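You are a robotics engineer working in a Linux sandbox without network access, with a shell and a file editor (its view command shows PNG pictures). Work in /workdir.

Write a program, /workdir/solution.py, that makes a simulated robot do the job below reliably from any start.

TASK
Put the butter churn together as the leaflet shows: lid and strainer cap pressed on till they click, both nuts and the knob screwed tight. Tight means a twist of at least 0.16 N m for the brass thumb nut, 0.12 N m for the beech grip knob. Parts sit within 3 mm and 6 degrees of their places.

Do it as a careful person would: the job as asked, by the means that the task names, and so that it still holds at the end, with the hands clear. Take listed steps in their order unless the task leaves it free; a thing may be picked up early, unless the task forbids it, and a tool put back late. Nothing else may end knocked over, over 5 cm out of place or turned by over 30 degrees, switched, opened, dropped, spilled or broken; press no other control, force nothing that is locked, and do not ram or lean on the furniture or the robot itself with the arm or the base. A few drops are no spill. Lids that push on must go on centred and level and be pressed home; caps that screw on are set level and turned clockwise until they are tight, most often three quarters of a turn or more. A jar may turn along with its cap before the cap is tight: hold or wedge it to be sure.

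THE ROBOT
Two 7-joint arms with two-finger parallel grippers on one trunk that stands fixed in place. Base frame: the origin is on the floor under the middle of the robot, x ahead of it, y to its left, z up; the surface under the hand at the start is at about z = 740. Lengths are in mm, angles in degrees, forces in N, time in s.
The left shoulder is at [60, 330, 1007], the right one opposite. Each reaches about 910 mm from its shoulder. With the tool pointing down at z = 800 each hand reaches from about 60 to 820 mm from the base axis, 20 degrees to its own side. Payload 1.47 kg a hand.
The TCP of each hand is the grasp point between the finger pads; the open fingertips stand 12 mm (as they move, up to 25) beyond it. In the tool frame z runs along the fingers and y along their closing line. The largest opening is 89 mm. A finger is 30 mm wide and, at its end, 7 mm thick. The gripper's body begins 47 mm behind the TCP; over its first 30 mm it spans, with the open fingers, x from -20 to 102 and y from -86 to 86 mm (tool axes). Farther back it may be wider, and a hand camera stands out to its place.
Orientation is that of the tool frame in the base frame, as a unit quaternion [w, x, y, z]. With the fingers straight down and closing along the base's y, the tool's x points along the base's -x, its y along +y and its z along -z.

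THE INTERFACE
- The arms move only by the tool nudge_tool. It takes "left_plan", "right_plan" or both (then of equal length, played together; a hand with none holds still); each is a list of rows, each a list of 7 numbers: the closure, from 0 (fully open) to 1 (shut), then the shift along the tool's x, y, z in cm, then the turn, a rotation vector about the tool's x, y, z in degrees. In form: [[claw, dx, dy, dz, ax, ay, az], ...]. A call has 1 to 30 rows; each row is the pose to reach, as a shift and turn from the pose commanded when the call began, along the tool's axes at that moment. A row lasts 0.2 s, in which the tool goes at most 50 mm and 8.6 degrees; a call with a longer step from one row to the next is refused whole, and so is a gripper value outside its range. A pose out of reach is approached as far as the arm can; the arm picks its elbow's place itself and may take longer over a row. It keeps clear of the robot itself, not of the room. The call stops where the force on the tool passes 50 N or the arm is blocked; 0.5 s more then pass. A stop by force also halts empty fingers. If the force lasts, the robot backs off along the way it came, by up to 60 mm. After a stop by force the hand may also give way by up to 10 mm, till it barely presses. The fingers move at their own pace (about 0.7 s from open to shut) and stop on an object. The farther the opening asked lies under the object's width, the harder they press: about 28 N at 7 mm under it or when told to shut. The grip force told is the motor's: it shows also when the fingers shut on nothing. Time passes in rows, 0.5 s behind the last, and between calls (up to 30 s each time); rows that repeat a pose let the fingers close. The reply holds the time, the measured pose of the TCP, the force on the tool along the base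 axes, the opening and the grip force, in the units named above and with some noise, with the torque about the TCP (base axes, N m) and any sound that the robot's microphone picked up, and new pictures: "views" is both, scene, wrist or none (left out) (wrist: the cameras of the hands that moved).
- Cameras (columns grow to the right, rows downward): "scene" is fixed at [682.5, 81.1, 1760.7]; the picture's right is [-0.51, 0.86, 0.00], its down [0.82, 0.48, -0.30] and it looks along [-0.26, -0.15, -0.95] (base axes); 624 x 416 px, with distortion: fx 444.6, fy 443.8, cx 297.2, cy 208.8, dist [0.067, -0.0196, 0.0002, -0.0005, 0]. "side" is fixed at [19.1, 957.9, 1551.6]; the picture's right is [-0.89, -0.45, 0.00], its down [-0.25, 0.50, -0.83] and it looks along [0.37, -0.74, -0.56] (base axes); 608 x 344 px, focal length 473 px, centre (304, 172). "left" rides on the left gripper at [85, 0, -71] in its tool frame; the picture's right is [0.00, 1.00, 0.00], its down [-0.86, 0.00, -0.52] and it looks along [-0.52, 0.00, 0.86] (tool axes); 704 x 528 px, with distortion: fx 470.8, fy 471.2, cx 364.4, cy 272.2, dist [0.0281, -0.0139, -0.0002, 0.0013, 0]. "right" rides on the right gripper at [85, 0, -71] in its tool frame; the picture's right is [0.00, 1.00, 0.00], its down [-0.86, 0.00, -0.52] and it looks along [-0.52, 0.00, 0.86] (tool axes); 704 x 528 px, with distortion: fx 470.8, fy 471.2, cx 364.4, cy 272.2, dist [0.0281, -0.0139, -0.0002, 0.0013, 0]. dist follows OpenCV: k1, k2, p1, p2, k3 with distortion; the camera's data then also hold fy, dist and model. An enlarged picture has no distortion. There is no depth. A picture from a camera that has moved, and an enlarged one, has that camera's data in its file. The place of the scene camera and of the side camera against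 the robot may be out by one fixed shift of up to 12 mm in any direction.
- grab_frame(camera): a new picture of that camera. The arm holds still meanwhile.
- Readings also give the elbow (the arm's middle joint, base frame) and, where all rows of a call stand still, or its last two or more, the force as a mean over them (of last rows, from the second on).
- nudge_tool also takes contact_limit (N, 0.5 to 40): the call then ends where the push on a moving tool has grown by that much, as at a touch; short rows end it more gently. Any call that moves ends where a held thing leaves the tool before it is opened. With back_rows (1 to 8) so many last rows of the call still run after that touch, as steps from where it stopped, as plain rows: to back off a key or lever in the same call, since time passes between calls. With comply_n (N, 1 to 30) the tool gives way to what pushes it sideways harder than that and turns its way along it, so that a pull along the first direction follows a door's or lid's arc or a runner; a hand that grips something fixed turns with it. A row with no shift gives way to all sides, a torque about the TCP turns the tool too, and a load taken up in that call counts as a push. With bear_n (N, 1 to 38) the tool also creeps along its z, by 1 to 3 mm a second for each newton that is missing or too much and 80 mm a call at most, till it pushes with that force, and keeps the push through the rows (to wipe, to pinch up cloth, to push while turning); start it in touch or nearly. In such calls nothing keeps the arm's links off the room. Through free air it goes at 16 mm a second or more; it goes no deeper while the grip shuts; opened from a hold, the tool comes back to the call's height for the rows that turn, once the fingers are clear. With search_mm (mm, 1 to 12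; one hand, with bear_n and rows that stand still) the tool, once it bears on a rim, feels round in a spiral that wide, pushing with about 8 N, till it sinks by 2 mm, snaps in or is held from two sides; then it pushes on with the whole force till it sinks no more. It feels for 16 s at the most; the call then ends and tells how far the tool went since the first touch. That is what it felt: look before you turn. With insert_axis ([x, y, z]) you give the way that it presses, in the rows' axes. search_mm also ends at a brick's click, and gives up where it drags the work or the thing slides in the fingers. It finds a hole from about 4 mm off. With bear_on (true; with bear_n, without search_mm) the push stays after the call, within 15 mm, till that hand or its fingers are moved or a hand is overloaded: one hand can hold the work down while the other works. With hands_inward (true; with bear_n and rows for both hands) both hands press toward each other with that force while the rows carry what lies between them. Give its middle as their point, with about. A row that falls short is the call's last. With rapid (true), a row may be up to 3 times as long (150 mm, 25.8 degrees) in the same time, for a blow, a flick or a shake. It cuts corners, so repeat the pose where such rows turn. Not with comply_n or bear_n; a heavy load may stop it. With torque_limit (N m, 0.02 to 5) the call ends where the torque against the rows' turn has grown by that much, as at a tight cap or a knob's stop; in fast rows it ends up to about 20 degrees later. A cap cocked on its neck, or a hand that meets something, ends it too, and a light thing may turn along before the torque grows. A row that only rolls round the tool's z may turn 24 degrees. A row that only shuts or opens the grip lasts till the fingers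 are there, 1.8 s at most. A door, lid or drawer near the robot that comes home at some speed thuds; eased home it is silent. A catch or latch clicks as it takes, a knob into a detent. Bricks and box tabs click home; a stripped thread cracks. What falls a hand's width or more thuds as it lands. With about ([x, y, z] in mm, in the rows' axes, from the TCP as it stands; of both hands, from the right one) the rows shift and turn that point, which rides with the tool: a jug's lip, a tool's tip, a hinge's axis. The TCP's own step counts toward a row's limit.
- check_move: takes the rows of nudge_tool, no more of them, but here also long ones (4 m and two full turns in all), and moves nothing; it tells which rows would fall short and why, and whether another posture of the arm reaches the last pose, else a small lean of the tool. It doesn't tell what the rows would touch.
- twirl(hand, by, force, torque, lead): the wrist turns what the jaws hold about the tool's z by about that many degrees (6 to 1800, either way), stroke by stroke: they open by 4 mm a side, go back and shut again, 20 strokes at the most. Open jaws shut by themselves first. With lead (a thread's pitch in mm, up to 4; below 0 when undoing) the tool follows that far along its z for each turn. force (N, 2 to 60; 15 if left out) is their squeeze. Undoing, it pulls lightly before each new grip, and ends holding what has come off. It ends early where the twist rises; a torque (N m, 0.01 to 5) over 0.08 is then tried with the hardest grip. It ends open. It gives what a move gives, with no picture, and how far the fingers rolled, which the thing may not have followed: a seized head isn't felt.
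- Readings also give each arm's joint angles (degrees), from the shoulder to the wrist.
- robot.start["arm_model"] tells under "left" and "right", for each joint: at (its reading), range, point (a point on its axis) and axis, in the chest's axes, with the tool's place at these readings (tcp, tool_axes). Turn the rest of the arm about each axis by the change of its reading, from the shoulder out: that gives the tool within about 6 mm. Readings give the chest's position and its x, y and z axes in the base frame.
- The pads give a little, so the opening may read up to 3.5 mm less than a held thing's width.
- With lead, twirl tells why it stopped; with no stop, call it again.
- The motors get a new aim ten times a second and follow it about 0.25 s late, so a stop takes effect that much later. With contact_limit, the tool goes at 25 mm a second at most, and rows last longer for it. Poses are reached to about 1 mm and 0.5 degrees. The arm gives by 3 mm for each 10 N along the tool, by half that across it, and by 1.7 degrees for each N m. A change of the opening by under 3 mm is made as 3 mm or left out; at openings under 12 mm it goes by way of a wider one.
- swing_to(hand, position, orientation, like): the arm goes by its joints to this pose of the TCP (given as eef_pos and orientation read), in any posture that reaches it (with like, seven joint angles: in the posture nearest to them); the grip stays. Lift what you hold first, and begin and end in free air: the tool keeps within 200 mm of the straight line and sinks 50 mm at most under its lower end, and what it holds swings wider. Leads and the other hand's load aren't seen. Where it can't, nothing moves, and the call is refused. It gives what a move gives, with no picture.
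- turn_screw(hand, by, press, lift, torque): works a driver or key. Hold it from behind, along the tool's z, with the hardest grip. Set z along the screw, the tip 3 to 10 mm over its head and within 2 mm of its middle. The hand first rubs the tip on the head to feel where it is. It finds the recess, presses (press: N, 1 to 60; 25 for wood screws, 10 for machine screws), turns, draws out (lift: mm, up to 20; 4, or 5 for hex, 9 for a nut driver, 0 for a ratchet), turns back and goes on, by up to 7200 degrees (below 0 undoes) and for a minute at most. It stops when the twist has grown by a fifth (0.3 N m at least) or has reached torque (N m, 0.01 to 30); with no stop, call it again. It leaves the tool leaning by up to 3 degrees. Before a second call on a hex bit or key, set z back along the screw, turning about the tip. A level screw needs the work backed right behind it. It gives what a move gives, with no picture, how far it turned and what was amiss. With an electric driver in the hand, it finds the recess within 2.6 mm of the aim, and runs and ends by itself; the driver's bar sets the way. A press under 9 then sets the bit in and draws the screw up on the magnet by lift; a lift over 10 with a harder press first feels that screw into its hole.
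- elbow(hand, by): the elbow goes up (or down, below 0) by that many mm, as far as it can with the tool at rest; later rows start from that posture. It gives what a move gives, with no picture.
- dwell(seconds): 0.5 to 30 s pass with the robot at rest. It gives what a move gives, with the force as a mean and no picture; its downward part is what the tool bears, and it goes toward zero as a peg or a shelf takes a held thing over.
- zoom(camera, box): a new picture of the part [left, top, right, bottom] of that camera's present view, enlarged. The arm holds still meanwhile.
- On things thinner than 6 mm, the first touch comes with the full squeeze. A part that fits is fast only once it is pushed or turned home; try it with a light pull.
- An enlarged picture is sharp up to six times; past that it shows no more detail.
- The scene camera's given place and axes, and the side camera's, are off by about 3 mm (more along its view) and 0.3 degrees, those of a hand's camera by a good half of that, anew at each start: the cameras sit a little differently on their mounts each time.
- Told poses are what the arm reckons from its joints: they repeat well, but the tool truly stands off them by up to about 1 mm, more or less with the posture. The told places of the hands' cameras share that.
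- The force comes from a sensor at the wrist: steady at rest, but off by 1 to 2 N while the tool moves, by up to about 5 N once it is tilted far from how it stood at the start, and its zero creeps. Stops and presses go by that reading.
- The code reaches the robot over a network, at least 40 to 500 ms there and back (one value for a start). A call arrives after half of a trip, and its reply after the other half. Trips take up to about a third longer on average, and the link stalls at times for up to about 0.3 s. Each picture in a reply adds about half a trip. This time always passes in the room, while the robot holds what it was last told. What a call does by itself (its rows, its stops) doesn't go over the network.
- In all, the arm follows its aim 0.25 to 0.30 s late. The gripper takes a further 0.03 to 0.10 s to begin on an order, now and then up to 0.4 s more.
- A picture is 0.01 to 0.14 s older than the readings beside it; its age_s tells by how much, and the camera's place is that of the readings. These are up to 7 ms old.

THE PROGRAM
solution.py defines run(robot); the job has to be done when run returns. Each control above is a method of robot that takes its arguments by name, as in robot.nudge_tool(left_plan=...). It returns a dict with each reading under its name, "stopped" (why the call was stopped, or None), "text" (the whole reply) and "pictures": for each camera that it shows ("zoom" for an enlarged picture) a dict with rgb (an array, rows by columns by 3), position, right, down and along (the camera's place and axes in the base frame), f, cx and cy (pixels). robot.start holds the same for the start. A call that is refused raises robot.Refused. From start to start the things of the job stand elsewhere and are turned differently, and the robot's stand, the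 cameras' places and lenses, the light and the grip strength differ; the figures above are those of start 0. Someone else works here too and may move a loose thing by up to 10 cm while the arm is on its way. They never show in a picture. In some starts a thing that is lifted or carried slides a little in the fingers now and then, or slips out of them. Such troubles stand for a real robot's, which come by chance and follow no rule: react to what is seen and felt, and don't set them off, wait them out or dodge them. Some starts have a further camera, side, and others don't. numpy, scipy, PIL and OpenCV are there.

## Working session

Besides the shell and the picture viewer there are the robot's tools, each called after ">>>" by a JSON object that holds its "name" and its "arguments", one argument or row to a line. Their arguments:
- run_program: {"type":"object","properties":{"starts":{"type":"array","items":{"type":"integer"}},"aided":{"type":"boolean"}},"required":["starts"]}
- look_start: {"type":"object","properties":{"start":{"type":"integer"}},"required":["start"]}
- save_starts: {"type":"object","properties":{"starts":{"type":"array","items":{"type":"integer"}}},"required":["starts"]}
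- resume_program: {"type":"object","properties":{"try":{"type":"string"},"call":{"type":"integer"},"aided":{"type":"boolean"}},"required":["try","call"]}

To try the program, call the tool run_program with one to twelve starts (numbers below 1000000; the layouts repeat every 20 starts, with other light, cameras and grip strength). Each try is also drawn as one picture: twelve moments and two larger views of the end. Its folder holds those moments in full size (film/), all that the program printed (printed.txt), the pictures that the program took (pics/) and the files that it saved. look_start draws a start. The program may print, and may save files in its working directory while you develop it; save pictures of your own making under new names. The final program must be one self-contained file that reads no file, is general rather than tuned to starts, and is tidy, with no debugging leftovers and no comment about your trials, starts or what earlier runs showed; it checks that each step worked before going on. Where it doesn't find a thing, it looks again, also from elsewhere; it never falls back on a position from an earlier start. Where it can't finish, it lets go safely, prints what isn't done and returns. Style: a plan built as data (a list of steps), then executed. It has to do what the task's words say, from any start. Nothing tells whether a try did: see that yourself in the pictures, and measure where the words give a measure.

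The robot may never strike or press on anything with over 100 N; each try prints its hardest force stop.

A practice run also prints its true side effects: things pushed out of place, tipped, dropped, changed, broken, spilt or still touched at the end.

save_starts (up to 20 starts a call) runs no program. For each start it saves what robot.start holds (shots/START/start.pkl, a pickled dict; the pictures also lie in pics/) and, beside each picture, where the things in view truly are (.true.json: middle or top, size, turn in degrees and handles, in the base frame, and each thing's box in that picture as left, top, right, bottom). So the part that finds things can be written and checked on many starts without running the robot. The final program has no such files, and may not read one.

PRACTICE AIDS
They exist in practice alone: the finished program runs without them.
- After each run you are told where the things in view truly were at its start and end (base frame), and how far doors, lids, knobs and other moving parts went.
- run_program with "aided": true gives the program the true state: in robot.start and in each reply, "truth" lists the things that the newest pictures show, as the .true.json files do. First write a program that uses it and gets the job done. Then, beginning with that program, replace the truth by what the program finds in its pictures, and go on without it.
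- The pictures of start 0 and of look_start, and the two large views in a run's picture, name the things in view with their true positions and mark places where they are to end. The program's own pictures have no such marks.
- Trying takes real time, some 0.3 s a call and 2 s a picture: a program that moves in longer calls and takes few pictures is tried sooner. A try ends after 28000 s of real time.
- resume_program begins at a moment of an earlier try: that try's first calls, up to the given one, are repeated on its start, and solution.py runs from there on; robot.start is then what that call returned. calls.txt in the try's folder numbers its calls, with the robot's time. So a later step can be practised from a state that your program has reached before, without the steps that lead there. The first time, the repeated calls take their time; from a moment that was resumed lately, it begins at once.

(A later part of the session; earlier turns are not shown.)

```bash
cd /workdir; cat src/f_parts*
```

```text
# ---------------------------------------------------------------- the parts

AROUND, FINELY, HALVES = tuple(range(0, 360, 30)), tuple(range(0, 360, 10)), (90, 270)
LENGTHWISE = tuple(yaw for yaw in FINELY if abs(wrap(yaw, 180)) <= 30)
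CROSSWISE = tuple(yaw + 90 for yaw in LENGTHWISE)


@dataclass(frozen=True)
class Grasp:
    """Where the fingertips end on a part that lies at the origin, and how the hand may stand."""
    at: tuple
    width: float
    yaws: tuple = AROUND
    leans: tuple = (0, 15, -15, 25, -25)
    ahead: float = 0  # how far the middle of the pads lies beside that point
    mounts: bool = True  # if not, the part is laid down again to be taken anew
    turn: float = 0  # by so much it is then turned upright

    @property
    def opening(self):
        return self.width + 11


@dataclass(frozen=True)
class Posture:
    """A way for a part to lie on a level top: its looks, its grasps (the best first), its tilt toward x."""
    shape: Shape
    grasps: tuple = ()
    tilt: float = 0
    spin: float = 0  # about its own axis

    @property
    def pose(self):
        tilted = turned('y', self.tilt) @ turned('z', self.spin)
        low = apply(tilted, self.shape.corners)[:, 2].min() if self.tilt else 0
        return frame(-apply(tilted, self.shape.middle)[0], 0, -low) @ tilted


@dataclass(frozen=True)
class Seat:
    """A part's place in the frame of its base."""
    base: str
    pose: np.ndarray
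    entry: float  # from this height above the seat on it may touch
    loose: float  # from this height on it is guided and may be let go
    yaw: float  # how the hand best stands
    peek: tuple = (0, 0, 45)  # the shift of the hand from which its camera sees the base


class Part:
    def __init__(self, name, side, postures, seat=None, stand=None):
        """The first posture is the upright one. stand names what it comes on, and how high."""
        self.name, self.side, self.postures, self.seat, self.stand = name, side, postures, seat, stand
        self.posture, self.pose = postures[0], None
        self.mounted = self.fallen = False
        self.view = None  # the picture in which it was last found after a fall
        self.setbacks = 0  # after each it is looked for, and taken, from another side
        self.clicks = 0  # how many clicks had been heard when it was picked up

    @property
    def shape(self):
        return self.posture.shape

    @property
    def place(self):
        """The frame on which it lies."""
        return self.pose @ inverse(self.posture.pose)

    def lose(self):
        self.posture, self.pose, self.view, self.mounted, self.fallen = self.postures[0], None, None, False, True


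def fetching(width, yaws=FINELY, along=0):
    """Grasps that only bring a part out of a tight spot."""
    return [Grasp((along, 0, 1.7), width, yaws, (0, 25, -25, 45), ahead, mounts=False) for ahead in (0, 9, -9)]


def upright(shape, height, width, yaws=AROUND):
    """Close to other things a small part is taken with the pads' edges, or from the side."""
    grasps = [Grasp((0, 0, height), width, yaws, ahead=ahead) for ahead in (0, 8, -8)]
    return Posture(shape, (*grasps, Grasp((0, 0, height), width, yaws, (45,), mounts=False)))


def flat(shape, width, tilt=0, *first):
    """A thin part is taken with the fingertips on the table; if tilted, it leans on something."""
    grasps = [Grasp((0, 0, -2.5), width, FINELY, (0,), ahead, mounts=not tilt) for ahead in (0, 9, -9)]
    return Posture(shape, (*first, *grasps), tilt)


def lying(shape, width, length, tilt=90, along=0, yaws=(180,)):
    """A part that has fallen on its side, with its top toward x."""
    grasps = [Grasp((along, 0, 1.7), width, yaws, (-25,), mounts=False, turn=80),
              Grasp((along, 0, 1.7), width, (0, 180), mounts=False),
              *fetching(width + 4, LENGTHWISE, along), *fetching(length + 4, CROSSWISE)]
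    return Posture(shape, tuple(grasps), tilt)


def toppled_lid(tilt, spin, turn):
    """The lid is turned back by the ends of its bracket; one that stands on edge is fetched by its rim."""
    ends, rim = apply(Posture(LID, (), tilt, spin).pose, [(53, 0, 64), (-40, 0, 8)])
    ends = ends[0], 0, max(ends[2] - 13, 1.7)
    grasps = [Grasp(ends, 70, (180,), (-30,), mounts=False, turn=turn),
              Grasp(ends, 70, (180,), (0, -15), mounts=False), Grasp(ends, 70, (0,), (45,), mounts=False)]
    if tilt <= 90:
        grasps.append(Grasp(tuple(rim), 16, HALVES, (0,), mounts=False))
    return Posture(LID, tuple(grasps), tilt, spin)


def toppled_dasher(tilt):
    """The dasher lies on two of its paddles, and is taken by its shaft."""
    x, _, z = apply(Posture(DASHER, (), tilt, 45).pose, (0, 0, 137))
    grasps = [Grasp((x, 0, max(z - 12, 1.7)), 10, (180,), (lean,), mounts=False) for lean in (-30, -15, 0)]
    return Posture(DASHER, tuple(grasps), tilt, 45)


def upturned(shape, width):
    return Posture(shape, (Grasp((0, 0, 1.7), width, AROUND, (-20,), 5, mounts=False, turn=77), *fetching(width)), 180)


def make_parts():
    dasher = [Posture(DASHER, (Grasp((0, 0, 123), 10, FINELY, (0,)),)), toppled_dasher(90), toppled_dasher(109.3)]
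    lid = [Posture(LID, (Grasp((53.1, 0, 42.5), 26, HALVES, (0,)),)),
           toppled_lid(72, 0, 72), toppled_lid(90, 0, 90), toppled_lid(144.2, 180, 120)]
    crank = (28.5, 0, 56), 16
    nut = [upright(NUT, 4, 23), upturned(UPTURNED_NUT, 23), lying(LYING_NUT, 23, 20)]
    pinion = [upright(PINION, 4, 24), *[lying(shape, 24, 20, yaws=(0, 180)) for shape in LYING_PINIONS]]
    along_ridge = Grasp((0, 0, -2.5), 23, (70, 90, 110, 250, 270, 290), (0,))
    bar = [upright(BAR, 4.5, 26, HALVES), lying(BAR, 70, 20, 90, -4), lying(BAR, 70, 26, 134),
           lying(BAR, 70, 26, 180, yaws=(0, 180))]
    parts = [
        Part('jar', 'left', [Posture(JAR)]),
        Part('block', 'left', [Posture(BLOCK)]),
        Part('dasher', 'left', dasher, Seat('jar', frame(0, 0, 8), 20, 3, 180, (0, 0, 135)), ('block', 6)),
        Part('lid', 'left', lid, Seat('jar', frame(0, 0, 130, -90), 43, 4, 180, (0, 120, 40))),
        Part('knob', 'left', [upright(KNOB, 31, 30), lying(KNOB, 30, 56, 80, 12)],
             Seat('lid', frame(*KNOB_STUD, 16), 13, 9, 270)),
        Part('strainer cap', 'left', [upright(CAP, 6, 23), upturned(OPEN_CAP, 23), lying(OPEN_CAP, 23, 20, 97)],
             Seat('lid', frame(*STRAINER, 17), 8, 3.5, 270)),
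        Part('leaflet', 'right', [Posture(LEAFLET)]),
        Part('crank wheel', 'right',
             [Posture(WHEEL, (Grasp(*crank, (0,), (0,)), Grasp(*crank, (180,), (0,), mounts=False)))],
             Seat('lid', frame(13, 0, 67) @ turned('y', 90), 12, 6, -90, (55, 0, 50))),
        Part('bearing bar', 'right', bar, Seat('lid', frame(53.1, 0, 72), 20, 3, -180)),
        Part('rest', 'right', [Posture(REST)]),
        Part('washer', 'right', [flat(WASHER, 23, 0, along_ridge), flat(WASHER, 23, 20)],
             Seat('lid', frame(0, 0, 19.5), 23, 8, -90), ('rest', 14)),
        Part('pinion', 'right', pinion, Seat('lid', frame(0, 0, 22.6), 20, 3, -90)),
        Part('first nut', 'right', nut, Seat('lid', frame(*STUDS[0], 82), 10, 8.6, -180)),
        Part('second nut', 'right', nut, Seat('lid', frame(*STUDS[1], 82), 10, 8.6, -180)),
    ]
    return {part.name: part for part in parts}


# Stances of the left hand from which the table is searched; the right hand's are mirrored.
LOOKOUTS = [(390, 190, 1130, 0, 0), (600, 200, 1130, 180, 0), (520, 300, 1130, 90, 0),
            (330, 340, 1130, 30, 0), (420, 20, 1130, 0, 0), (480, 60, 1130, 270, 0)]
# Level tops, other than the table, on which a falling part may land, and their heights.
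TOPS = {'lid': 16, 'block': 26, 'rest': 6}
TABLE_EDGE = 305.0  # where the table begins, along x
ON_TABLE, LEANING = (3, 3, 0.5, 0, 0, 6), (3, 3, 3, 3, 3, 6)
SURE_ROOM, LEAST_ROOM = 18.0, 5.0
CLEARING = lathe((10, 5), (30, 5), (50, 5), (90, 100), sides=12)


def swept(stance, points):
    """Where these points of the hand pass as it comes straight down to the stance."""
    heights = (0, 35, 70, 110) if abs(stance[4]) > 5 else (0,)
    return np.vstack([apply(tool_pose(raised(stance, height)), points) for height in heights])


class Bench:
    """Knows where the parts are, and looks for them."""

    def __init__(self, robot):
        readings = dict(robot.start)
        self.hands = {side: Hand(robot, side, readings) for side in ('left', 'right')}
        self.parts = make_parts()
        self.last_view = None

    def other_hand(self, hand):
        return self.hands['right' if hand.side == 'left' else 'left']

    def others(self, *but):
        held = [hand.load for hand in self.hands.values()]
        return [(part.shape, part.pose) for part in self.parts.values()
                if part.pose is not None and part not in (*but, *held)]

    def seat_pose(self, part):
        pose = self.parts[part.seat.base].pose @ part.seat.pose
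        if part.shape is PINION:
            pose = frame(*pose[:3, 3], yaw_of(self.parts['dasher'].pose))
        return pose

    def has_seat(self, part):
        """Whether what the part goes on is in its place."""
        return part.seat and (part.seat.base == 'jar' or self.parts[part.seat.base].mounted)

    def sits(self, part, height, aside):
        """Whether the part is on its seat, about this height above it and this far beside it at most."""
        seat = self.seat_pose(part)
        offset = (part.pose - seat)[:3, 3]
        return norm(offset[:2]) < aside and -5 < offset[2] < height + 2.5 and tilt_of(inverse(seat) @ part.pose) < 6

    def relocate(self, part, pose):
        """Notes where a part is; what is mounted together has moved together."""
        together = [other for other in self.parts.values() if other.mounted or other.shape is JAR]
        if part in together and part.shape in (JAR, LID) and part.pose is not None:
            change = pose @ inverse(part.pose)
            for other in together:
                other.pose = change @ other.pose
        part.pose = pose

    # Looking closely

    def sight(self, hand, part, guess, spans=(6, 6, 0), turn=8, slack=ON_TABLE, earlier=()):
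        """Looks at where the part should be. Gives its pose, or None."""
        view = self.last_view = hand.close_up(part.shape, guess, max(spans) + 4)
        others = self.others(part) + hand.in_the_way()
        pose = best_fit(part.shape, recognise(part.shape, [view, *earlier], guess, spans, turn, slack, others))
        if pose is not None and earlier and fit(part.shape, pose, [view], slack, others)[1] < part.shape.share / 2:
            return None  # only the earlier pictures show it there
        return pose

    def sight_on_seat(self, hand, part, height):
        """Looks for the part up to this height above its seat. Gives its pose, or None."""
        seat = self.seat_pose(part)
        guess = (seat if part.pose is None else part.pose).copy()
        guess[:3, 3] = seat[:3, 3] + (0, 0, height / 2)
        turn = 0 if part.shape is WHEEL else 180 if part.pose is None else 6
        return self.sight(hand, part, guess, (0, 0, height / 2 + 5), turn, (0.6, 0.6, 2, 1, 1, 2))

    def sight_leaning(self, hand, part, foot):
        """Looks for a tall part that stands or leans with its foot near this point. Gives its pose, or None."""
        view = hand.close_up(part.shape, frame(*foot), 45)
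        others = self.others(part) + hand.in_the_way()
        poses = [frame(*foot, heading) @ turned('y', tilt) @ frame(yaw=spin - heading)
                 for tilt in range(0, 25, 6) for heading in range(0, 360, 18 if tilt else 360)
                 for spin in range(0, 90, 10)]
        guesses = search(part.shape, view, poses, grid(15, 15, 15, step=3), 3, others, keep=6)
        fits = [fit(part.shape, guess, [view], LEANING, others, frame(*apply(guess, part.shape.middle)), 5)
                for guess in guesses]
        return best_fit(part.shape, [(pose, score - 0.1) for pose, score in fits])

    def identify(self, hand, part, place, again=False):
        """Sees whether the part lies near this place. Notes where, and in which posture."""
        view = self.last_view = hand.close_up(part.shape, place @ part.posture.pose, 28 if part.fallen else 14)
        others, found = self.others(part) + hand.in_the_way(), []
        turn = 6 if part.shape is LEAFLET else 180 if part.fallen or part.pose is None else 20
        slack = LEANING if part.fallen and part.shape is DASHER else ON_TABLE
        for posture in part.postures if part.fallen else [part.posture]:
            shape = posture.shape
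            for pose, score in recognise(shape, [view], place @ posture.pose, (10, 10, 0), turn, slack, others):
                if again and part.view and score > shape.share:
                    earlier = recognise(shape, [part.view], pose, (6, 6, 0), 0, slack, self.others(part))
                    score = (score + max(share for _, share in earlier)) / 2
                shown = view.extent(shape, pose, others)
                if score > shape.share and (not part.fallen or shown > 0.7 * view.extent(shape, pose)):
                    found.append(((score - 0.4) * shown if part.fallen else score, posture, pose))
        if found:
            _, part.posture, pose = max(found, key=lambda entry: entry[0])
            part.view = view if part.fallen else None
            self.relocate(part, pose)
        return bool(found)

    # Searching

    def likely_places(self, hand, part, view, middle, spans, keep):
        """Places on the level around this middle where the view shows something like the part, and how like."""
        others = hand.in_the_way() + ([] if part.mounted else self.others(part))
        mask = view.mask(others, middle[2] + 1)
        for posture in part.postures if part.fallen else [part.posture]:
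            shape = FROM_AFAR.get(posture.shape, posture.shape)
            count = 36 if posture.tilt and shape in (DASHER, LID) else 12
            yaws = np.unique(np.arange(count) * shape.period_at(posture.pose) / count)
            if shape is LEAFLET or part.mounted:
                yaws = np.arange(-120, -59, 4)
            for pose in scan(shape, view, [frame(*middle, yaw) @ posture.pose for yaw in yaws], spans, keep, mask):
                pose, score = fit(shape, pose, [view], ON_TABLE, others, frame(*apply(pose, shape.middle)), 4)
                yield score * view.extent(shape, pose, others) / view.extent(shape, pose), pose @ inverse(posture.pose)

    def places(self, hand, part, view):
        """Where a part may be: where it was, on its stand, on the table, or on top of something."""
        if part.pose is not None:
            yield part.place
        if part.stand and self.parts[part.stand[0]].pose is not None:
            yield self.parts[part.stand[0]].pose @ frame(z=part.stand[1])
        height = TABLE + (part.seat.pose[2, 3] if part.mounted else 0)
        likely = list(self.likely_places(hand, part, view, (560, 0, height), (300, 540), 8))
        for name, height in TOPS.items():
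            top = self.parts[name]
            if part.fallen and top is not part and top.pose is not None:
                likely += [(score, place) for score, place in
                           self.likely_places(hand, part, view, apply(top.pose, (0, 0, height)), (0, 0), 2)
                           if top.shape.distance(top.pose, apply(place, [(0, 0, -2)])) < 0]
        tried = []
        for _, place in sorted(likely, key=lambda entry: -entry[0]):
            if len(tried) < 6 and place[0, 3] > TABLE_EDGE and all(norm(place[:3, 3] - at) > 5 for at in tried):
                tried.append(place[:3, 3])
                yield place

    def spot(self, hand, part, view):
        """Looks for the part from where the hand stands. Tells whether it was found."""
        if part.fallen and part.pose is None and self.has_seat(part):
            if part.shape is DASHER:
                stands = (self.parts[name].pose for name in ('block', 'jar'))
                poses = (self.sight_leaning(hand, part, apply(at, (0, 0, 15))) for at in stands if at is not None)
                part.pose = next((pose for pose in poses if pose is not None), None)
            else:
                part.pose = self.sight_on_seat(hand, part, part.seat.entry)
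            if part.pose is not None:
                return True
        return any(self.identify(hand, part, place) for place in self.places(hand, part, view))

    def find(self, hand, parts):
        """Searches for the parts from one lookout after the other. Gives those that were not found."""
        first = sum(part.setbacks for part in parts) % len(LOOKOUTS)
        for lookout in LOOKOUTS[first:] + LOOKOUTS[:first]:
            if parts:
                hand.look_out(lookout)
                view = hand.overview()
                parts = [part for part in parts if not self.spot(hand, part, view)]
        return parts

    def take_stock(self, hand):
        """Looks again for the churn and for the loose things on this hand's side."""
        churn = self.parts['lid' if self.parts['lid'].mounted else 'jar']
        loose = [part for part in self.parts.values() if part.side == hand.side and not part.mounted
                 and part is not hand.load and part.shape not in (JAR, LEAFLET)]
        missing = self.find(hand, [churn, *sorted(loose, key=lambda part: part.pose is None)])
        if churn in missing:
            raise Trouble(f'the {churn.name} is not found')
        for part in loose:
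            if part in missing:
                part.lose()
            elif part.fallen and self.has_seat(part):
                part.mounted = self.sits(part, part.seat.loose, 8)

    # Room for the hand

    def room(self, points, floor=-math.inf, *but):
        """How far these points stay from what rises over the floor."""
        middle = points.mean(axis=0)
        reach = norm(points - middle, axis=1).max() + SURE_ROOM
        return min([SURE_ROOM] + [shape.distance(pose, points, floor) for shape, pose in self.others(*but)
                                  if norm(pose[:2, 3] - middle[:2]) < reach + norm(shape.corners, axis=1).max()])

    def roomiest(self, hand, stances, points, best_yaw, enough, floor=-math.inf, *but):
        """The easiest stance with enough room for these points of the hand, else one of the roomiest."""
        stances, rooms = [stance for stance in stances if hand.reaches(raised(stance, 100))], []
        stances.sort(key=lambda stance: abs(stance[3] - best_yaw) + 30 * abs(stance[4]))
        for stance in stances:
            rooms.append(self.room(swept(stance, points), floor, *but))
            if rooms[-1] >= enough:
                return stance, rooms[-1]
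        if not rooms:
            return None, -math.inf
        first = next(index for index, room in enumerate(rooms) if room >= max(rooms) - 0.2 * abs(max(rooms)))
        return stances[first], rooms[first]
```

```bash
cd /workdir; cat src/g_job*
```

```text
# ---------------------------------------------------------------- the job

# Where a part is tried, one after the other, if it bears on the rim of its seat.
TAPS = [(0, 0), *(apply(frame(yaw=yaw), (1.3, 0, 0))[:2] for yaw in (90, 270, 30, 210, 150, 330))]


def grasp_stance(hand, place, grasp, yaw, lean):
    """The stance for a grasp of a part on this place; a leaning pad keeps its low corner up."""
    lift = 14 * abs(math.sin(math.radians(lean))) * (grasp.at[2] < 10)
    tips = place @ frame(*grasp.at) @ frame(0, 0, lift, yaw) @ frame(grasp.ahead) @ turned('y', lean) @ DOWN
    return withdrawn(stance_of(tips, hand.easy_yaw), tip_reach(grasp.width))


def carry_stance(hand, pose):
    """The stance that brings the held part to this pose."""
    stance = stance_of(pose @ inverse(hand.grip), hand.easy_yaw)
    stance[:3] += pose[:3, 3] - (tool_pose(stance) @ hand.grip)[:3, 3]
    return stance


def squared(grip, aim, part, grasp):
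    """The grip after the fingers have shut: they centre the part and turn its flats to them."""
    if part.shape in (LID, WHEEL, BAR):
        grip[:3, :3] = aim[:3, :3]
    grip[1, 3] -= apply(grip @ inverse(part.posture.pose), grasp.at)[1]
    return grip


class Job(Bench):
    # Picking up and laying down

    def best_stance(self, hand, part, place, grasp):
        """How the hand best stands for this grasp of the part on this place, and the room it has there."""
        level = [yaw for yaw in grasp.yaws if abs((place @ frame(yaw=yaw))[2, 1]) < 0.07]
        stances = [grasp_stance(hand, place, grasp, yaw, lean) for yaw in level for lean in grasp.leans]
        return self.roomiest(hand, stances, hand_points(grasp.opening), hand.easy_yaw + wrap(70 * part.setbacks, 240),
                             SURE_ROOM, place[2, 3] + 1, part)

    def choose_grasp(self, hand, part):
        """The first of the part's grasps with enough room, else the roomiest, and the stance for it."""
        choices = []
        for grasp in part.posture.grasps:
            choices.append((grasp, *self.best_stance(hand, part, part.place, grasp)))
            if choices[-1][2] > LEAST_ROOM:
                break
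        grasp, stance, room = max(choices, key=lambda choice: choice[2])
        if room < -LEAST_ROOM:
            raise Trouble(f'there is no room to take the {part.name}')
        return grasp, stance

    def hover(self, hand, part, height):
        """Brings the hand this far over the part, ready for a grasp. Gives the grasp and its stance."""
        grasp, stance = self.choose_grasp(hand, part)
        hand.aim_opening(grasp.opening + (19 if height > 50 else 0))
        hand.travel(raised(stance, apply(part.pose, part.shape.corners)[:, 2].max() + height - stance[2]))
        return grasp, stance

    def look_from_above(self, hand, part):
        for _ in range(3):
            if hand.contorted:
                hand.park()
            if part.pose is None:
                self.take_stock(hand)
            if part.pose is None:
                raise Trouble(f'the {part.name} is not found')
            self.hover(hand, part, 70)
            if not part.fallen:
                part.pose = self.sight(hand, part, part.pose)
            elif not self.identify(hand, part, part.place, again=True):
                part.lose()
                part.setbacks += 1
            if part.pose is not None:
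                return
        raise Trouble(f'the {part.name} cannot be made out from above')

    def take(self, hand, part):
        self.look_from_above(hand, part)
        grasp, stance = self.hover(hand, part, 50)
        if hand.touches(stance) and hand.stance[2] > stance[2] + 4:
            raise Trouble(f'something is in the way of the {hand.side} hand')
        seen = part.pose
        if grasp.mounts:
            seen = self.sight(hand, part, part.pose, (3, 3, 0), 3, (1, 1, 0.7, 0, 0, 2), [self.last_view])
        if seen is None:
            raise Trouble(f'the {part.name} is not between the fingers')
        hand.set_opening(0)
        if hand.opening < 2 or grasp.mounts and abs(hand.opening - grasp.width + 0.5) > 2.5:
            raise Trouble(f'the fingers shut to {hand.opening:.0f} mm on the {part.name}')
        hand.load, hand.grasp, hand.held_width, part.clicks = part, grasp, hand.opening, hand.clicks
        hand.grip = squared(inverse(hand.pose) @ seen, inverse(tool_pose(stance)) @ part.pose, part, grasp)
        tallest = max(apply(pose, shape.corners)[:, 2].max() for shape, pose in self.others(self.parts['leaflet']))
        swing = norm(apply(hand.grip, part.shape.corners)[:, ::2], axis=1).max()
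        hand.carry_height = min(TRAVEL, tallest + 25 + max(swing, 30))
        if part.shape is DASHER and part.fallen and grasp.mounts:
            self.straighten(hand)
        self.draw_out(hand)
        hand.rise()

    def straighten(self, hand):
        """Sets the dasher upright where it leaned, in a jar in the middle, so that it comes out freely."""
        pose, seat = hand.pose @ hand.grip, self.seat_pose(hand.load)
        foot = pose[:3, 3]
        if math.dist(foot[:2], seat[:2, 3]) < 45:
            hand.lift(max(seat[2, 3] + hand.load.seat.entry + 2 - foot[2], 2))
            foot = *seat[:2, 3], (hand.pose @ hand.grip)[2, 3]
        hand.touches(carry_stance(hand, frame(*foot, yaw_of(pose))), pace=3, force=9)

    def draw_out(self, hand):
        """If something hangs over the part just taken, draws the part out from under it."""
        shape, pose = hand.load.shape, hand.pose @ hand.grip
        load = apply(pose, np.linspace(shape.middle, shape.corners[::1 + len(shape.corners) // 120], 5).reshape(-1, 3))
        column = np.vstack([load + (0, 0, height) for height in range(0, 240, 15)])
        own, top = np.vstack([load, apply(hand.pose, hand_points(hand.opening))]), load[:, 2].max()
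        if self.room(column, top + 5) > 2:
            return
        for shift in (apply(frame(yaw=yaw), (far, 0, 5)) for far in (20, 40, 60, 90) for yaw in AROUND):
            on_the_way = min(self.room(own + share * shift, TABLE + 5) for share in (0.3, 0.6, 1))
            if on_the_way > min(self.room(own, TABLE + 5), 3) - 1 and self.room(column + shift, top + 5) > LEAST_ROOM:
                hand.lift(5)
                hand.touches(hand.stance + (*shift[:2], 0, 0, 0))
                return

    def check_grip(self, hand):
        """Looks at the held part, which may have slid between the pads. Tells whether it was made out."""
        part = hand.load
        if hand.lost_load:
            raise Trouble(f'the {part.name} slipped out of the fingers')
        view = hand.close_up(part.shape, hand.pose @ hand.grip, 10)
        pose, fingers = hand.pose @ hand.grip, hand.in_the_way()[:1]
        pads = hand.pose @ frame(z=tip_reach(hand.opening) - 8) @ turned('y', -hand.stance[4])
        spin = 12 if part.shape is PINION else 0
        poses = [moved(pose, pads, (0, 0, 0, 0, tilt, 0)) @ frame(yaw=yaw)
                 for tilt in range(-18, 19, 3) for yaw in range(-spin, spin + 1, 3)]
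        guesses = search(part.shape, view, poses, grid(0, 0, 14, step=0.5), 0.7, fingers)
        kept, score = fit(part.shape, pose, [view], (0.3, 0.3, 0.5, 0.3, 0.4, 0.3), fingers, pads, 1)
        slid = [fit(part.shape, guess, [view], (0.4, 0.3, 2, 0.3, 1.5, 0.3 + spin / 6), fingers, pads, 1.5)
                for guess in guesses]
        seen = best_fit(part.shape, [(kept, score + 0.06), *slid])
        if seen is None:
            return False
        if norm(apply(seen, part.shape.corners) - apply(pose, part.shape.corners), axis=1).max() > 1:
            hand.grip = inverse(hand.pose) @ seen
        return True

    def free_spot(self, hand):
        """Seeks where to lay the held part on the table, close by, so that it is easy to take again.

        Gives the hand's stance, and the posture and place that the part will have.
        """
        part = hand.load
        lean = stance_of(part.pose @ inverse(hand.grip), 0)[4] + hand.grasp.turn
        own = np.vstack([apply(hand.grip, part.shape.corners), hand_points(hand.grasp.opening)])
        spots = sorted(grid(120, 160, 0, step=20) + (500, 220 * hand.outward, TABLE),
                       key=lambda spot: (-self.room(CLEARING + spot), math.dist(spot, part.pose[:3, 3])))
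        for enough, spot, yaw in product((SURE_ROOM, LEAST_ROOM), spots, (90, 120, 60, 270, 240, 300)):
            pose = tool_pose((0, 0, 0, yaw * hand.outward, lean))
            middle, lowest = apply(pose @ hand.grip, part.shape.middle), apply(pose, own)[:, 2].min()
            stance = np.array([*spot - (*middle[:2], lowest), yaw * hand.outward, lean])
            posture = min(part.postures, key=lambda posture: abs(posture.tilt - tilt_of(pose @ hand.grip)))
            place = frame(*spot, heading_of(pose @ hand.grip))
            if (hand.reaches(raised(stance, 100)) and hand.reaches(withdrawn(stance, 70))
                    and self.room(swept(stance, own)) >= enough
                    and self.best_stance(hand, part, place, posture.grasps[0])[1] >= enough):
                return stance, posture, place
        raise Trouble(f'there is no free spot for the {part.name}')

    def set_down(self, hand):
        """Lays the held part on the table; the dasher, which cannot stand there, goes in the jar."""
        part = hand.load
        if part.shape is DASHER:
            yaw = self.seat_yaw(hand, part)
            hand.travel(raised(self.seat_stance(hand, part, yaw), 155))
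            self.check_grip(hand)
            stance, posture, place = self.seat_stance(hand, part, yaw), None, None
        else:
            stance, posture, place = self.free_spot(hand)
        hand.travel(raised(stance, 30 if posture else 150))
        hand.touches(raised(stance, -12), pace=2.5)
        hand.release()
        part.lose()
        if posture:
            part.posture, part.pose = posture, place @ posture.pose

    # Putting on

    def look_at(self, hand, name):
        base = self.parts[name]
        seen = self.sight(hand, base, base.pose, (8, 8, 0), 8, (3, 3, 1, 0, 0, 3))
        if seen is None:
            raise Trouble(f'the {name} is not where it was')
        self.relocate(base, frame(*seen[:3, 3], yaw_of(seen)))

    def seat_stance(self, hand, part, yaw):
        return carry_stance(hand, self.seat_pose(part) @ frame(yaw=yaw))

    def seat_yaw(self, hand, part):
        """Of the turns in which the held part fits its seat, the one that leaves the hand best placed."""
        seat = part.seat
        yaws = np.arange(0, 360, part.shape.period or 15)
        stances = [self.seat_stance(hand, part, yaw) for yaw in yaws]
        best, _ = self.roomiest(hand, [raised(stance, seat.loose) for stance in stances],
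                                hand_points(hand.grasp.width + 9, hollow=True), seat.yaw, 0)
        if best is None:
            raise Trouble(f'the seat of the {part.name} is out of reach')
        return min(zip(yaws, stances), key=lambda pair: abs(pair[1][3] - best[3]))[0]

    def lower_onto(self, hand, part):
        """Brings the held part down onto its seat. Tells whether it went on."""
        seat, yaw = part.seat, self.seat_yaw(hand, part)
        hand.travel(raised(self.seat_stance(hand, part, yaw), seat.entry) + (*seat.peek, 0, 0))
        if not self.check_grip(hand):
            raise Trouble(f'the {part.name} cannot be made out in the fingers')
        self.look_at(hand, seat.base)
        height = seat.entry + 3
        hand.move(raised(self.seat_stance(hand, part, yaw), seat.entry + max(seat.peek[2] - 15, 20)), pace=20)
        for tap in TAPS:
            goal = self.seat_stance(hand, part, yaw) + (*tap, 0, 0, 0)
            bears = hand.touches(raised(goal, height + 3)) or hand.touches(raised(goal, -7), pace=1.5, force=7)
            self.check_grip(hand)
            height, aside, askew = self.miss(hand)
            if aside > 4 or askew > 9:
                break
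            if bears and height < seat.loose:
                return True
            if not seat.loose < height < seat.entry + 3:
                break
            hand.lift(6)
        hand.lift(max(seat.entry - height, 0) + 25)
        return False

    def miss(self, hand):
        """How far the held part is above its seat, beside it, and tilted against it."""
        pose, seat = hand.pose @ hand.grip, self.seat_pose(hand.load)
        offset = (pose - seat)[:3, 3]
        return offset[2], norm(offset[:2]), tilt_of(inverse(seat) @ pose)

    def inspect(self, hand, part, height):
        """Sees that the part sits on its seat, at most this height above it."""
        if part.shape is not LID:  # the lid hides its base
            self.look_at(hand, part.seat.base)
        part.pose = self.sight_on_seat(hand, part, height)
        if part.pose is None or not self.sits(part, height, 3.5):
            part.lose()
            raise Trouble(f'the {part.name} is not seen to sit right')

    # Screwing

    def hold_churn(self, hand):
        """Grips the lid, so that the churn does not turn along with a screw."""
        at, lean, opening, width = HOLDS[hand.side]
        lid, hold = self.parts['lid'], frame(*at) @ turned('y', lean) @ DOWN @ frame(z=-tip_reach(width))
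        hand.aim_opening(opening)
        hand.travel(withdrawn(stance_of(lid.pose @ hold, hand.easy_yaw), 80))
        self.look_at(hand, 'lid')
        stance = stance_of(lid.pose @ hold, hand.easy_yaw)
        hand.move(withdrawn(stance, 60), pace=10)
        hand.approach(stance)
        hand.set_opening(0)
        if abs(hand.opening - width) > 3:
            raise Trouble(f'the {hand.side} hand has no hold of the lid')

    def slow_stroke(self, hand, stance, width, enough):
        """Turns on through 48 degrees with the hardest grip. Gives the greatest twist that was felt."""
        hand.approach(stance + (0, 0, 0, 24, 0))
        hand.play([[0] * 6] * 3)
        free, peak = hand.reading('wrist_torque')[2], 0.0
        hand.set_opening(0)
        for _ in range(16):
            hand.play([[0] * 5 + [3]] * 3)
            peak = max(peak, hand.reading('wrist_torque')[2] - free)
            if peak > enough:
                break
        hand.set_opening(width + 7)
        return peak

    def tighten(self, hand, stance, screw):
        """Takes the part deeper and draws it tight. Gives the greatest twist that was felt."""
        hand.move(stance + (0, 0, 0, 24, 0))
        peak, enough = 0.0, screw.twist + 0.06
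        for _ in range(6):
            peak = max(peak, self.slow_stroke(hand, raised(stance, -screw.deeper), screw.width, enough))
            if not screw.twist / 2 < peak < enough:
                break
        hand.move(stance, pace=2)
        return peak

    def run_down(self, hand, stance, screw):
        """Turns the part down its stud, stroke by stroke. Tells whether it got tight."""
        for stroke in range(14):
            hand.twist(-ROLL_LIMIT - hand.roll, 23)
            hand.set_opening(screw.width - 4)
            stiff = hand.twist(2 * ROLL_LIMIT, 15, torque_limit=0.1)
            hand.set_opening(screw.width + 7)
            if (stiff or stroke > 9) and self.tighten(hand, stance, screw) > screw.twist:
                return True
        return False

    # Steps of the plan

    def survey(self, side):
        hand = self.hands[side]
        hand.set_opening(FULL_OPENING)
        for lookout in LOOKOUTS:
            hand.look_out(lookout)
            if hand.calibrate():
                break
        else:
            raise Trouble(f'the {side} camera does not make out its fingers')
        for part in self.find(hand, [part for part in self.parts.values() if part.side == side and part.pose is None]):
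            if part.seat or part.shape is JAR:
                raise Trouble(f'the {part.name} is not found')

    def put_on(self, name):
        part = self.parts[name]
        hand = self.hands[part.side]
        for _ in range(6):
            if hand.load:
                self.set_down(hand)
            if part.pose is None:
                self.take_stock(hand)
            if part.pose is None:
                raise Trouble(f'the {name} is not found')
            if part.mounted:
                break
            self.take(hand, part)
            if hand.grasp.mounts:
                if not any(self.lower_onto(hand, part) for _ in range(2)):
                    raise Trouble(f'the {name} does not go onto its seat')
                part.pose, part.mounted = hand.pose @ hand.grip, True
                hand.release()
                break
        else:
            raise Trouble(f'the {name} does not get upright')
        self.inspect(hand, part, part.seat.loose)

    def press_home(self, name, opening, height, yaw):
        """Presses on the part's middle with the fingertips till it clicks."""
        part = self.parts[name]
        hand = self.hands[part.side]
        if not part.mounted:
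            self.put_on(name)
        point = apply(self.seat_pose(part), (0, 0, height + tip_reach(opening)))
        stance = np.array([*point, yaw_of(self.parts['lid'].pose) + yaw, 0])
        hand.aim_opening(opening)
        hand.travel(raised(stance, 60))
        hand.approach(raised(stance, 12))
        free = hand.reading('ft_force')[2]
        if not hand.touches(raised(stance, -4), pace=1.5):
            raise Trouble(f'the {name} is not under the fingers')
        while hand.clicks == part.clicks and hand.reading('ft_force')[2] - free < 44:
            if hand.play([[0, 0, 1.5, 0, 0, 0]] * 2) or hand.stance[2] < stance[2] - 6:
                break
        hand.back_off(60)
        if hand.clicks == part.clicks:
            raise Trouble(f'the {name} did not click')
        self.inspect(hand, part, 0)

    def screw_tight(self, name, screw):
        part = self.parts[name]
        hand = self.hands[part.side]
        holder = self.other_hand(hand)
        if not part.mounted:
            self.put_on(name)
        hand.park()
        self.hold_churn(holder)
        stance = np.array([*self.seat_pose(part)[:3, 3], part.seat.yaw + 90 + yaw_of(self.parts['lid'].pose), 0])
        hand.aim_opening(screw.width + 20)
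        hand.travel(raised(stance, part.shape.corners[:, 2].max() + 70))
        self.inspect(hand, part, part.seat.loose)
        stance[:3] = *part.pose[:2, 3], self.seat_pose(part)[2, 3] + screw.height + tip_reach(screw.width)
        hand.aim_opening(screw.width + 7)
        hand.move(raised(stance, 30), pace=10)
        hand.approach(stance)
        tight = self.run_down(hand, stance, screw)
        hand.move(raised(stance, 45), pace=10)
        holder.set_opening(holder.opening + 15)
        holder.back_off(80)
        if not tight:
            raise Trouble(f'the {name} did not get tight')
        self.inspect(hand, part, 0)

    # Carrying the plan out

    def come_clear(self):
        """Lifts both hands out of the work; only a load stays in the fingers."""
        for hand in self.hands.values():
            if hand.lost_load:
                hand.load.lose()
                hand.load = None
            if not hand.load and hand.stance[2] < TRAVEL - 30:
                hand.set_opening(hand.opening + 9)
                hand.back_off(40)
            hand.rise()

    def carry_out(self, action, subject, *details):
        """Does one step of the plan, anew after each trouble. Tells whether it is done."""
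        hand = self.hands[subject if subject in self.hands else self.parts[subject].side]
        for attempt in range(8):
            try:
                if attempt:
                    self.come_clear()
                self.other_hand(hand).park()
                if hand.contorted and not hand.load:
                    hand.park()
                if attempt and subject in self.parts:
                    self.take_stock(hand)
                action(self, subject, *details)
                return True
            except Trouble as trouble:
                print(f'Trouble: {trouble}.')
                if subject in self.parts:
                    self.parts[subject].setbacks += 1
        return False

    def finish(self):
        """Lays down what is still held, and takes both hands away."""
        for _ in range(3):
            try:
                self.come_clear()
                for hand in self.hands.values():
                    if hand.load:
                        self.set_down(hand)
                    hand.park()
                return
            except Trouble as trouble:
                print(f'Trouble: {trouble}.')


@dataclass(frozen=True)
class Screw:
    width: float
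    height: float  # of the fingertips above the seat, where they turn clear of everything
    deeper: float  # by so much they may go down for a short stroke
    twist: float  # N m


THUMB_NUT, GRIP_KNOB = Screw(22.6, 11.3, 6.5, 0.16), Screw(29.6, 41, 0, 0.12)

# How each hand holds the lid: fingertips in the lid's frame, lean, opening, width.
HOLDS = {'left': ((-26, 12, 29.6), -45, 20, 6), 'right': ((45, 0, 62), 90, FULL_OPENING, 70.4)}

PLAN = [
    (Job.survey, 'right'),
    (Job.survey, 'left'),
    (Job.put_on, 'dasher'),
    (Job.put_on, 'lid'),
    (Job.press_home, 'lid', 16, 19.5, 360),
    (Job.put_on, 'washer'),
    (Job.put_on, 'pinion'),
    (Job.put_on, 'crank wheel'),
    (Job.put_on, 'bearing bar'),
    (Job.put_on, 'first nut'),
    (Job.screw_tight, 'first nut', THUMB_NUT),
    (Job.put_on, 'second nut'),
    (Job.screw_tight, 'second nut', THUMB_NUT),
    (Job.put_on, 'strainer cap'),
    (Job.press_home, 'strainer cap', 0, 16, 385),
    (Job.put_on, 'knob'),
    (Job.screw_tight, 'knob', GRIP_KNOB),
]


def run(robot):
    job, steps = Job(robot), list(PLAN)
    while steps and job.carry_out(*steps[0]):
        del steps[0]
    job.finish()
    for action, subject, *_ in steps:
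        print(f'Not done: {action.__name__.replace("_", " ")}: {subject}.')
    if not steps:
        print('The churn is put together.')
```

```bash
cd /workdir; cat src/z_dev.py; cat exp21.py; cat build.sh; cat lg lr tr; cat /tmp/f.sh
```

```text
# ================= practice logging (not part of the final program)
import time as _time
np.set_printoptions(precision=1, suppress=True, linewidth=200)
_N={'glass churn jar':JAR,'beech dasher':DASHER,'brass washer':WASHER,'brass pinion':PINION,'crank wheel':WHEEL,'red bearing bar':BAR,'red churn lid':LID,'brass thumb nut':NUT,'white strainer cap':CAP,'beech grip knob':KNOB,'washer rest':REST,'dasher block':BLOCK,'leaflet':LEAFLET}
_S={'n':0,'truth':[],'clock':0,'score':0}
_LOG=open('log.txt','w')
def _log(*a): print('%4d %5.0f'%(_S['n'],_S['clock']),*a,file=_LOG,flush=True)
_print=print
def print(*a,**k):
    _print(*a,**k)
    if 'file' not in k: _log('PRINT',*a)
def _show(p): return None if p is None else np.array([*p[:3,3],yaw_of(p),tilt_of(p)])
def _truth(shape,pose):
    shape={**{id(s):PINION for s in LYING_PINIONS},id(LYING_NUT):NUT,id(UPTURNED_NUT):NUT,id(OPEN_CAP):CAP}.get(id(shape),shape)
    c=[t for t in _S['truth'] if _N.get(t['name']) is shape]
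    if not c: return ''
    t=min(c,key=lambda t:norm(np.array(t['centre'][:2])-pose[:2,3]))
    off={id(LID):5.5,id(WHEEL):11.5}.get(id(shape),0); a=np.radians(t['yaw'])
    return 'TRUE %s'%np.array([t['centre'][0]-off*np.cos(a),t['centre'][1]-off*np.sin(a),t['foot_top_z'][0],t['yaw'],t['tilt']])
_call=Hand.call
_TQ=[]
def _c(self,control,**a):
    r=_call(self,control,**a); _S['n']+=1; _S['clock']=r.get('clock',_S['clock'])
    _TQ.append(r.get(self.side+'_wrist_torque',[0,0,0])[2])
    t=r.get('truth')
    if t and r.get('pictures'): _S['truth']=t['things'] if isinstance(t,dict) else t
    if r.get(self.side+'_gripper_force',0)>5: _S['F']=r[self.side+'_gripper_force']
    extra=[l[:200] for l in r['text'].split('\n') if l.startswith('heard') or 'reach' in l or 'search' in l or 'felt' in l]
    if r['stopped'] and 'held thing' in r['stopped'] and self.load: _log('SLIP',self.load.name,self.stance,control)
    if r['stopped'] or extra or control=='swing_to' or 'search_mm' in a: _log('   ',self.side,control,[k for k in a if 'plan' not in k],(r['stopped'] or '')[:60],extra,self.stance,'F',self.reading('ft_force'),'w',self.opening,'J',self.reading('joint angles').round())
    return r
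Hand.call=_c
_bf=best_fit
def best_fit(shape,fits):
    _S['score']=max([f[1] for f in fits],default=0); _S['best']=max(fits,key=lambda f:f[1],default=(None,0))[0]; return _bf(shape,fits)
_sight=Bench.sight
def _s(self,hand,part,guess,*a,**k):
    p=_sight(self,hand,part,guess,*a,**k)
    _log('  sight' if p is not None else '  MISS ',part.name,'%.2f'%_S['score'],_show(_S['best']),'guess',_show(guess),_truth(part.shape,guess)); return p
Bench.sight=_s
_cg=Job.check_grip
def _g(self,hand):
    g=hand.grip.copy(); part=hand.load
    try: return _cg(self,hand)
    finally:
        b=_S['best']
        if b is not None:
            d=inverse(hand.pose)@b; at=np.array(hand.grasp.at)
            _log('  grip',part.name,'%.2f'%_S['score'],'d',apply(d,at)-apply(g,at),Rotation.from_matrix(d[:3,:3]@g[:3,:3].T).as_rotvec(degrees=True),'at',apply(g,at),'SLID' if not np.allclose(g,hand.grip) else '','w',hand.opening,'F',hand.reading('gripper_force'),_show(b),_truth(part.shape,b))
Job.check_grip=_g
def _wrap(cls,name,after=None):
    f=getattr(cls,name)
    def w(self,*a,**k):
        r=f(self,*a,**k); _log(' ',name,after(self,r,*a)); return r
    setattr(cls,name,w)
_wrap(Hand,'calibrate',lambda s,r:(s.side,r,round(_S['score'],2),s.camera_fix[:3,3]))
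_rm=Bench.roomiest
def _rm2(self,*a):
    r=_rm(self,*a); _S.setdefault('rooms',[]).append(round(float(r[1]),1)); return r
Bench.roomiest=_rm2
_cgr=Job.choose_grasp
def _cgr2(self,hand,part):
    _S['rooms']=[]; r=None
    try: r=_cgr(self,hand,part)
    finally: _log('  choose',part.name,'tilt',part.posture.tilt,_S['rooms'],r and r[1])
    return r
Job.choose_grasp=_cgr2
_wrap(Job,'free_spot',lambda s,r,h:(r[0],r[1].tilt,_show(r[2])))
_wrap(Job,'miss',lambda s,r,h:(h.load.name,(h.pose@h.grip)[:3,3]-s.seat_pose(h.load)[:3,3]))
_do=Job.draw_out
def _do2(self,hand):
    a=hand.stance; w=hand.opening; _do(self,hand); _log('  took',hand.load.name,'w',w,'drawn',(hand.stance-a)[:3].round())
Job.draw_out=_do2
_rec=recognise
def recognise(shape,*a):
    f=_rec(shape,*a); _S.setdefault('rec',[]).append(max([x[1] for x in f],default=0)); return f
_idf=Bench.identify
def _idf2(self,hand,part,place,*a,**k):
    _S['rec']=[]; r=_idf(self,hand,part,place,*a,**k)
    _log('  found' if r else '  none ',part.name,' '.join('%.2f'%x for x in _S['rec']),_show(part.pose if r else place),_truth(part.shape,place) if r else ''); return r
Bench.identify=_idf2
_wrap(Job,'lower_onto',lambda s,r,h,p:(p.name,r,'off',(h.pose@h.grip)[:3,3]-s.seat_pose(p)[:3,3],h.stance,h.reading('ft_force')))
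_wrap(Job,'tighten',lambda s,r,h,*a:(round(float(r),2),'F',_S.get('F'),' '.join('%d'%(100*q) for q in _TQ[-24:])))
_wrap(Job,'hold_churn',lambda s,r,h:(h.opening,h.reading('ft_force'),h.reading('joint angles').round()))
_go=Hand.go
def _gg(self,goal,*a,**k):
    _S['depth']=_S.get('depth',0)+1
    if _S['depth']>1: _log('   SHORT',self.side,'goal',goal,'at',self.stance,'J',self.reading('joint angles').round(),self.readings['text'][:150].replace('\n',' | '))
    try: return _go(self,goal,*a,**k)
    finally: _S['depth']-=1
Hand.go=_gg
import pickle as _pk, glob as _gl
def _save(job,index):
    st={'index':index,'n':_S['n'],'parts':{k:(p.pose,p.mounted,p.clicks,p.postures.index(p.posture),p.fallen) for k,p in job.parts.items()},
        'hands':{k:{a:(getattr(h,a) if a!='load' else h.load and h.load.name) for a in ('closure','drift','camera_fix','yaw_offset','mount','lens_pose','load','grip','clicks')} for k,h in job.hands.items()},
        'lens':{k:h.lens and (h.lens.eye,h.lens.matrix,h.lens.focal,h.lens.size) for k,h in job.hands.items()},'readings':{k:v for k,v in job.hands['left'].readings.items() if k.startswith(('left_','right_'))}}
    _pk.dump(st,open('state_%04d.pkl'%_S['n'],'wb'))
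def _step(f,index):
    def w(self,*a):
        _log('STEP',f.__name__,a); _save(self,index); return f(self,*a)
    w.__name__=f.__name__; return w
PLAN[:]=[(_step(s[0],i),*s[1:]) for i,s in enumerate(PLAN) if not(_FAST and s[0].__name__=='screw_tight') and (not _STATE or i>=_STATE['index'])]
if _STATE:
    _init=Bench.__init__
    def _i(self,robot):
        robot.start={**_STATE['readings'],**robot.start}
        _init(self,robot); _S['n']=_STATE['n']
        for k,(pose,m,c,*x) in _STATE['parts'].items():
            p=self.parts[k]; p.pose,p.mounted,p.clicks=pose,m,c
            if x: p.posture,p.fallen=p.postures[x[0]],x[1]
        for k,d in _STATE['hands'].items():
            h=self.hands[k]; h.__dict__.update(d); h.load=h.load and self.parts[h.load]
            if _STATE['lens'][k]:
                h.lens=View.__new__(View); h.lens.eye,h.lens.matrix,h.lens.focal,h.lens.size=_STATE['lens'][k]
    Bench.__init__=_i

import random as _rnd
_rnd.seed()
_TODO={n:_rnd.randint(8,12) for n in _DROPS}
_play=Hand.play
def _p2(self,rows,**o):
    part=self.load
    if part and part.name in _TODO and self.grasp.mounts:
        k=_TODO[part.name]; _TODO[part.name]-=len(rows)
        if _TODO[part.name]<=0:
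            del _TODO[part.name]
            _play(self,rows[:max(k,1)],**o)
            low=apply(self.pose@self.grip,part.shape.corners)[:,2].min()
            lean=_rnd.choice([20,30,40])+self.stance[4] if low>815 and part.shape not in (LID,DASHER,WHEEL) else 0
            st=self.stance
            if lean: _play(self,[[0,0,0,0,-lean*j/8,0] for j in range(1,9)])
            self.load=None; w=self.opening; self.closure=1-(w+8)/FULL_OPENING; _play(self,[[0]*6]*2); self.closure=1.0
            _play(self,[[0,0,0,0,lean*j/8,0] for j in range(1,9)]); self.load=part
            self.call('grab_frame',camera='scene')
            _log('INJECT',part.name,'lean',lean,'low %.0f'%low,st,_truth(part.shape,frame(*st[:3])))
            raise Trouble(f'the {part.name} slipped out of the fingers')
    return _play(self,rows,**o)
Hand.play=_p2
_co=Job.carry_out
class _Stop(Exception): pass
_pr=print
def print(*a,**k):
    _pr(*a,**k)
    if 'file' not in k and 'Trouble' in str(a[0]):
        _S['tr']=_S.get('tr',0)+(3 if 'not found' in a[0] else 1)
        if _S['tr']>4: _S['tr']=-99; raise _Stop()
def _co2(self,*a):
    _S['tr']=0
    try: ok=_co(self,*a)
    except _Stop: ok=False
    if not ok:
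        _log('GIVEUP',a[1:]); self.finish(); self.parts[a[1]].side='none'; PLAN_SKIP.add(a[1])
    return True
PLAN_SKIP=set()
def _co3(self,*a):
    return True if a[1] in PLAN_SKIP else _co2(self,*a)
Job.carry_out=_co3
#!/bin/bash
# usage: build.sh [dev|fast [runs/NNN_startS/state_CCCC.pkl]]
cd /workdir
cat src/[a-y]_*.py > solution.py
if [ -n "$1" ]; then
  if [ "$1" = fast ]; then echo "_FAST=True"; else echo "_FAST=False"; fi >> solution.py
  if [ -n "$2" ]; then python3 -c "print('import pickle as _p; _STATE=_p.loads(%r)'%open('$2','rb').read())"; else echo "_STATE=None"; fi >> solution.py
  cat src/z_dev.py >> solution.py
fi
python3 -m py_compile solution.py
#!/bin/bash
sed 's/guess \[[^]]*\]//; s/stopped in row [0-9]* ([a-z]* hand): //; s/the force on the tool chan[a-z ]*/touch/; s/array//g; s/  */ /g; s/\[ /[/g; s/nudge_tool //' runs/$1*/log.txt | cut -c1-${2:-210}
#!/bin/bash
# lr RUN from to [width]: log lines between two call numbers, without routine stops
./lg $1 400 | awk -v a=$2 -v b=$3 '$1>=a && $1<=b' | grep -v "touch\[\]" | sed 's/ 0\. \]/]/g; s/ 0\.\]/]/g' | cut -c1-${4:-150}
#!/bin/bash
# short list of the notable lines of the runs that begin with $1
for d in runs/$1*; do r=$(basename $d); echo == $r; ./lg $r 400 | awk '/STEP survey \(.left/{q=1} /STEP/&&!/survey/{p=1} p' | grep -E "SLID|SLIP|MISS|PRINT|SHORT|thud|search_mm|False${2:+|$2}" | sed 's/F \[.*w / w /; s/ at \[[^]]*\]//; s/ J \[.*//; s/TRUE.*//; s/\[.bear_n., .search_mm., .insert_axis.\]/search/' | cut -c1-${4:-125} | head -${3:-14}; done
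f () 
{ 
    ./lg $1 300 | awk -v a=$2 -v b=$3 '$1>=a && $1<=b' | grep -E "$4" | sed 's/ 0\. \]/]/g; s/ 0\.\]/]/g; s/ F \[.*w / w /; s/ J .*//' | cut -c1-${6:-135} | head -${5:-14}
}
```

```bash
cd /workdir
cp -r src src_v5; ./build.sh fast; echo "del PLAN[5:]" >> solution.py
```

```text
(no output)
```

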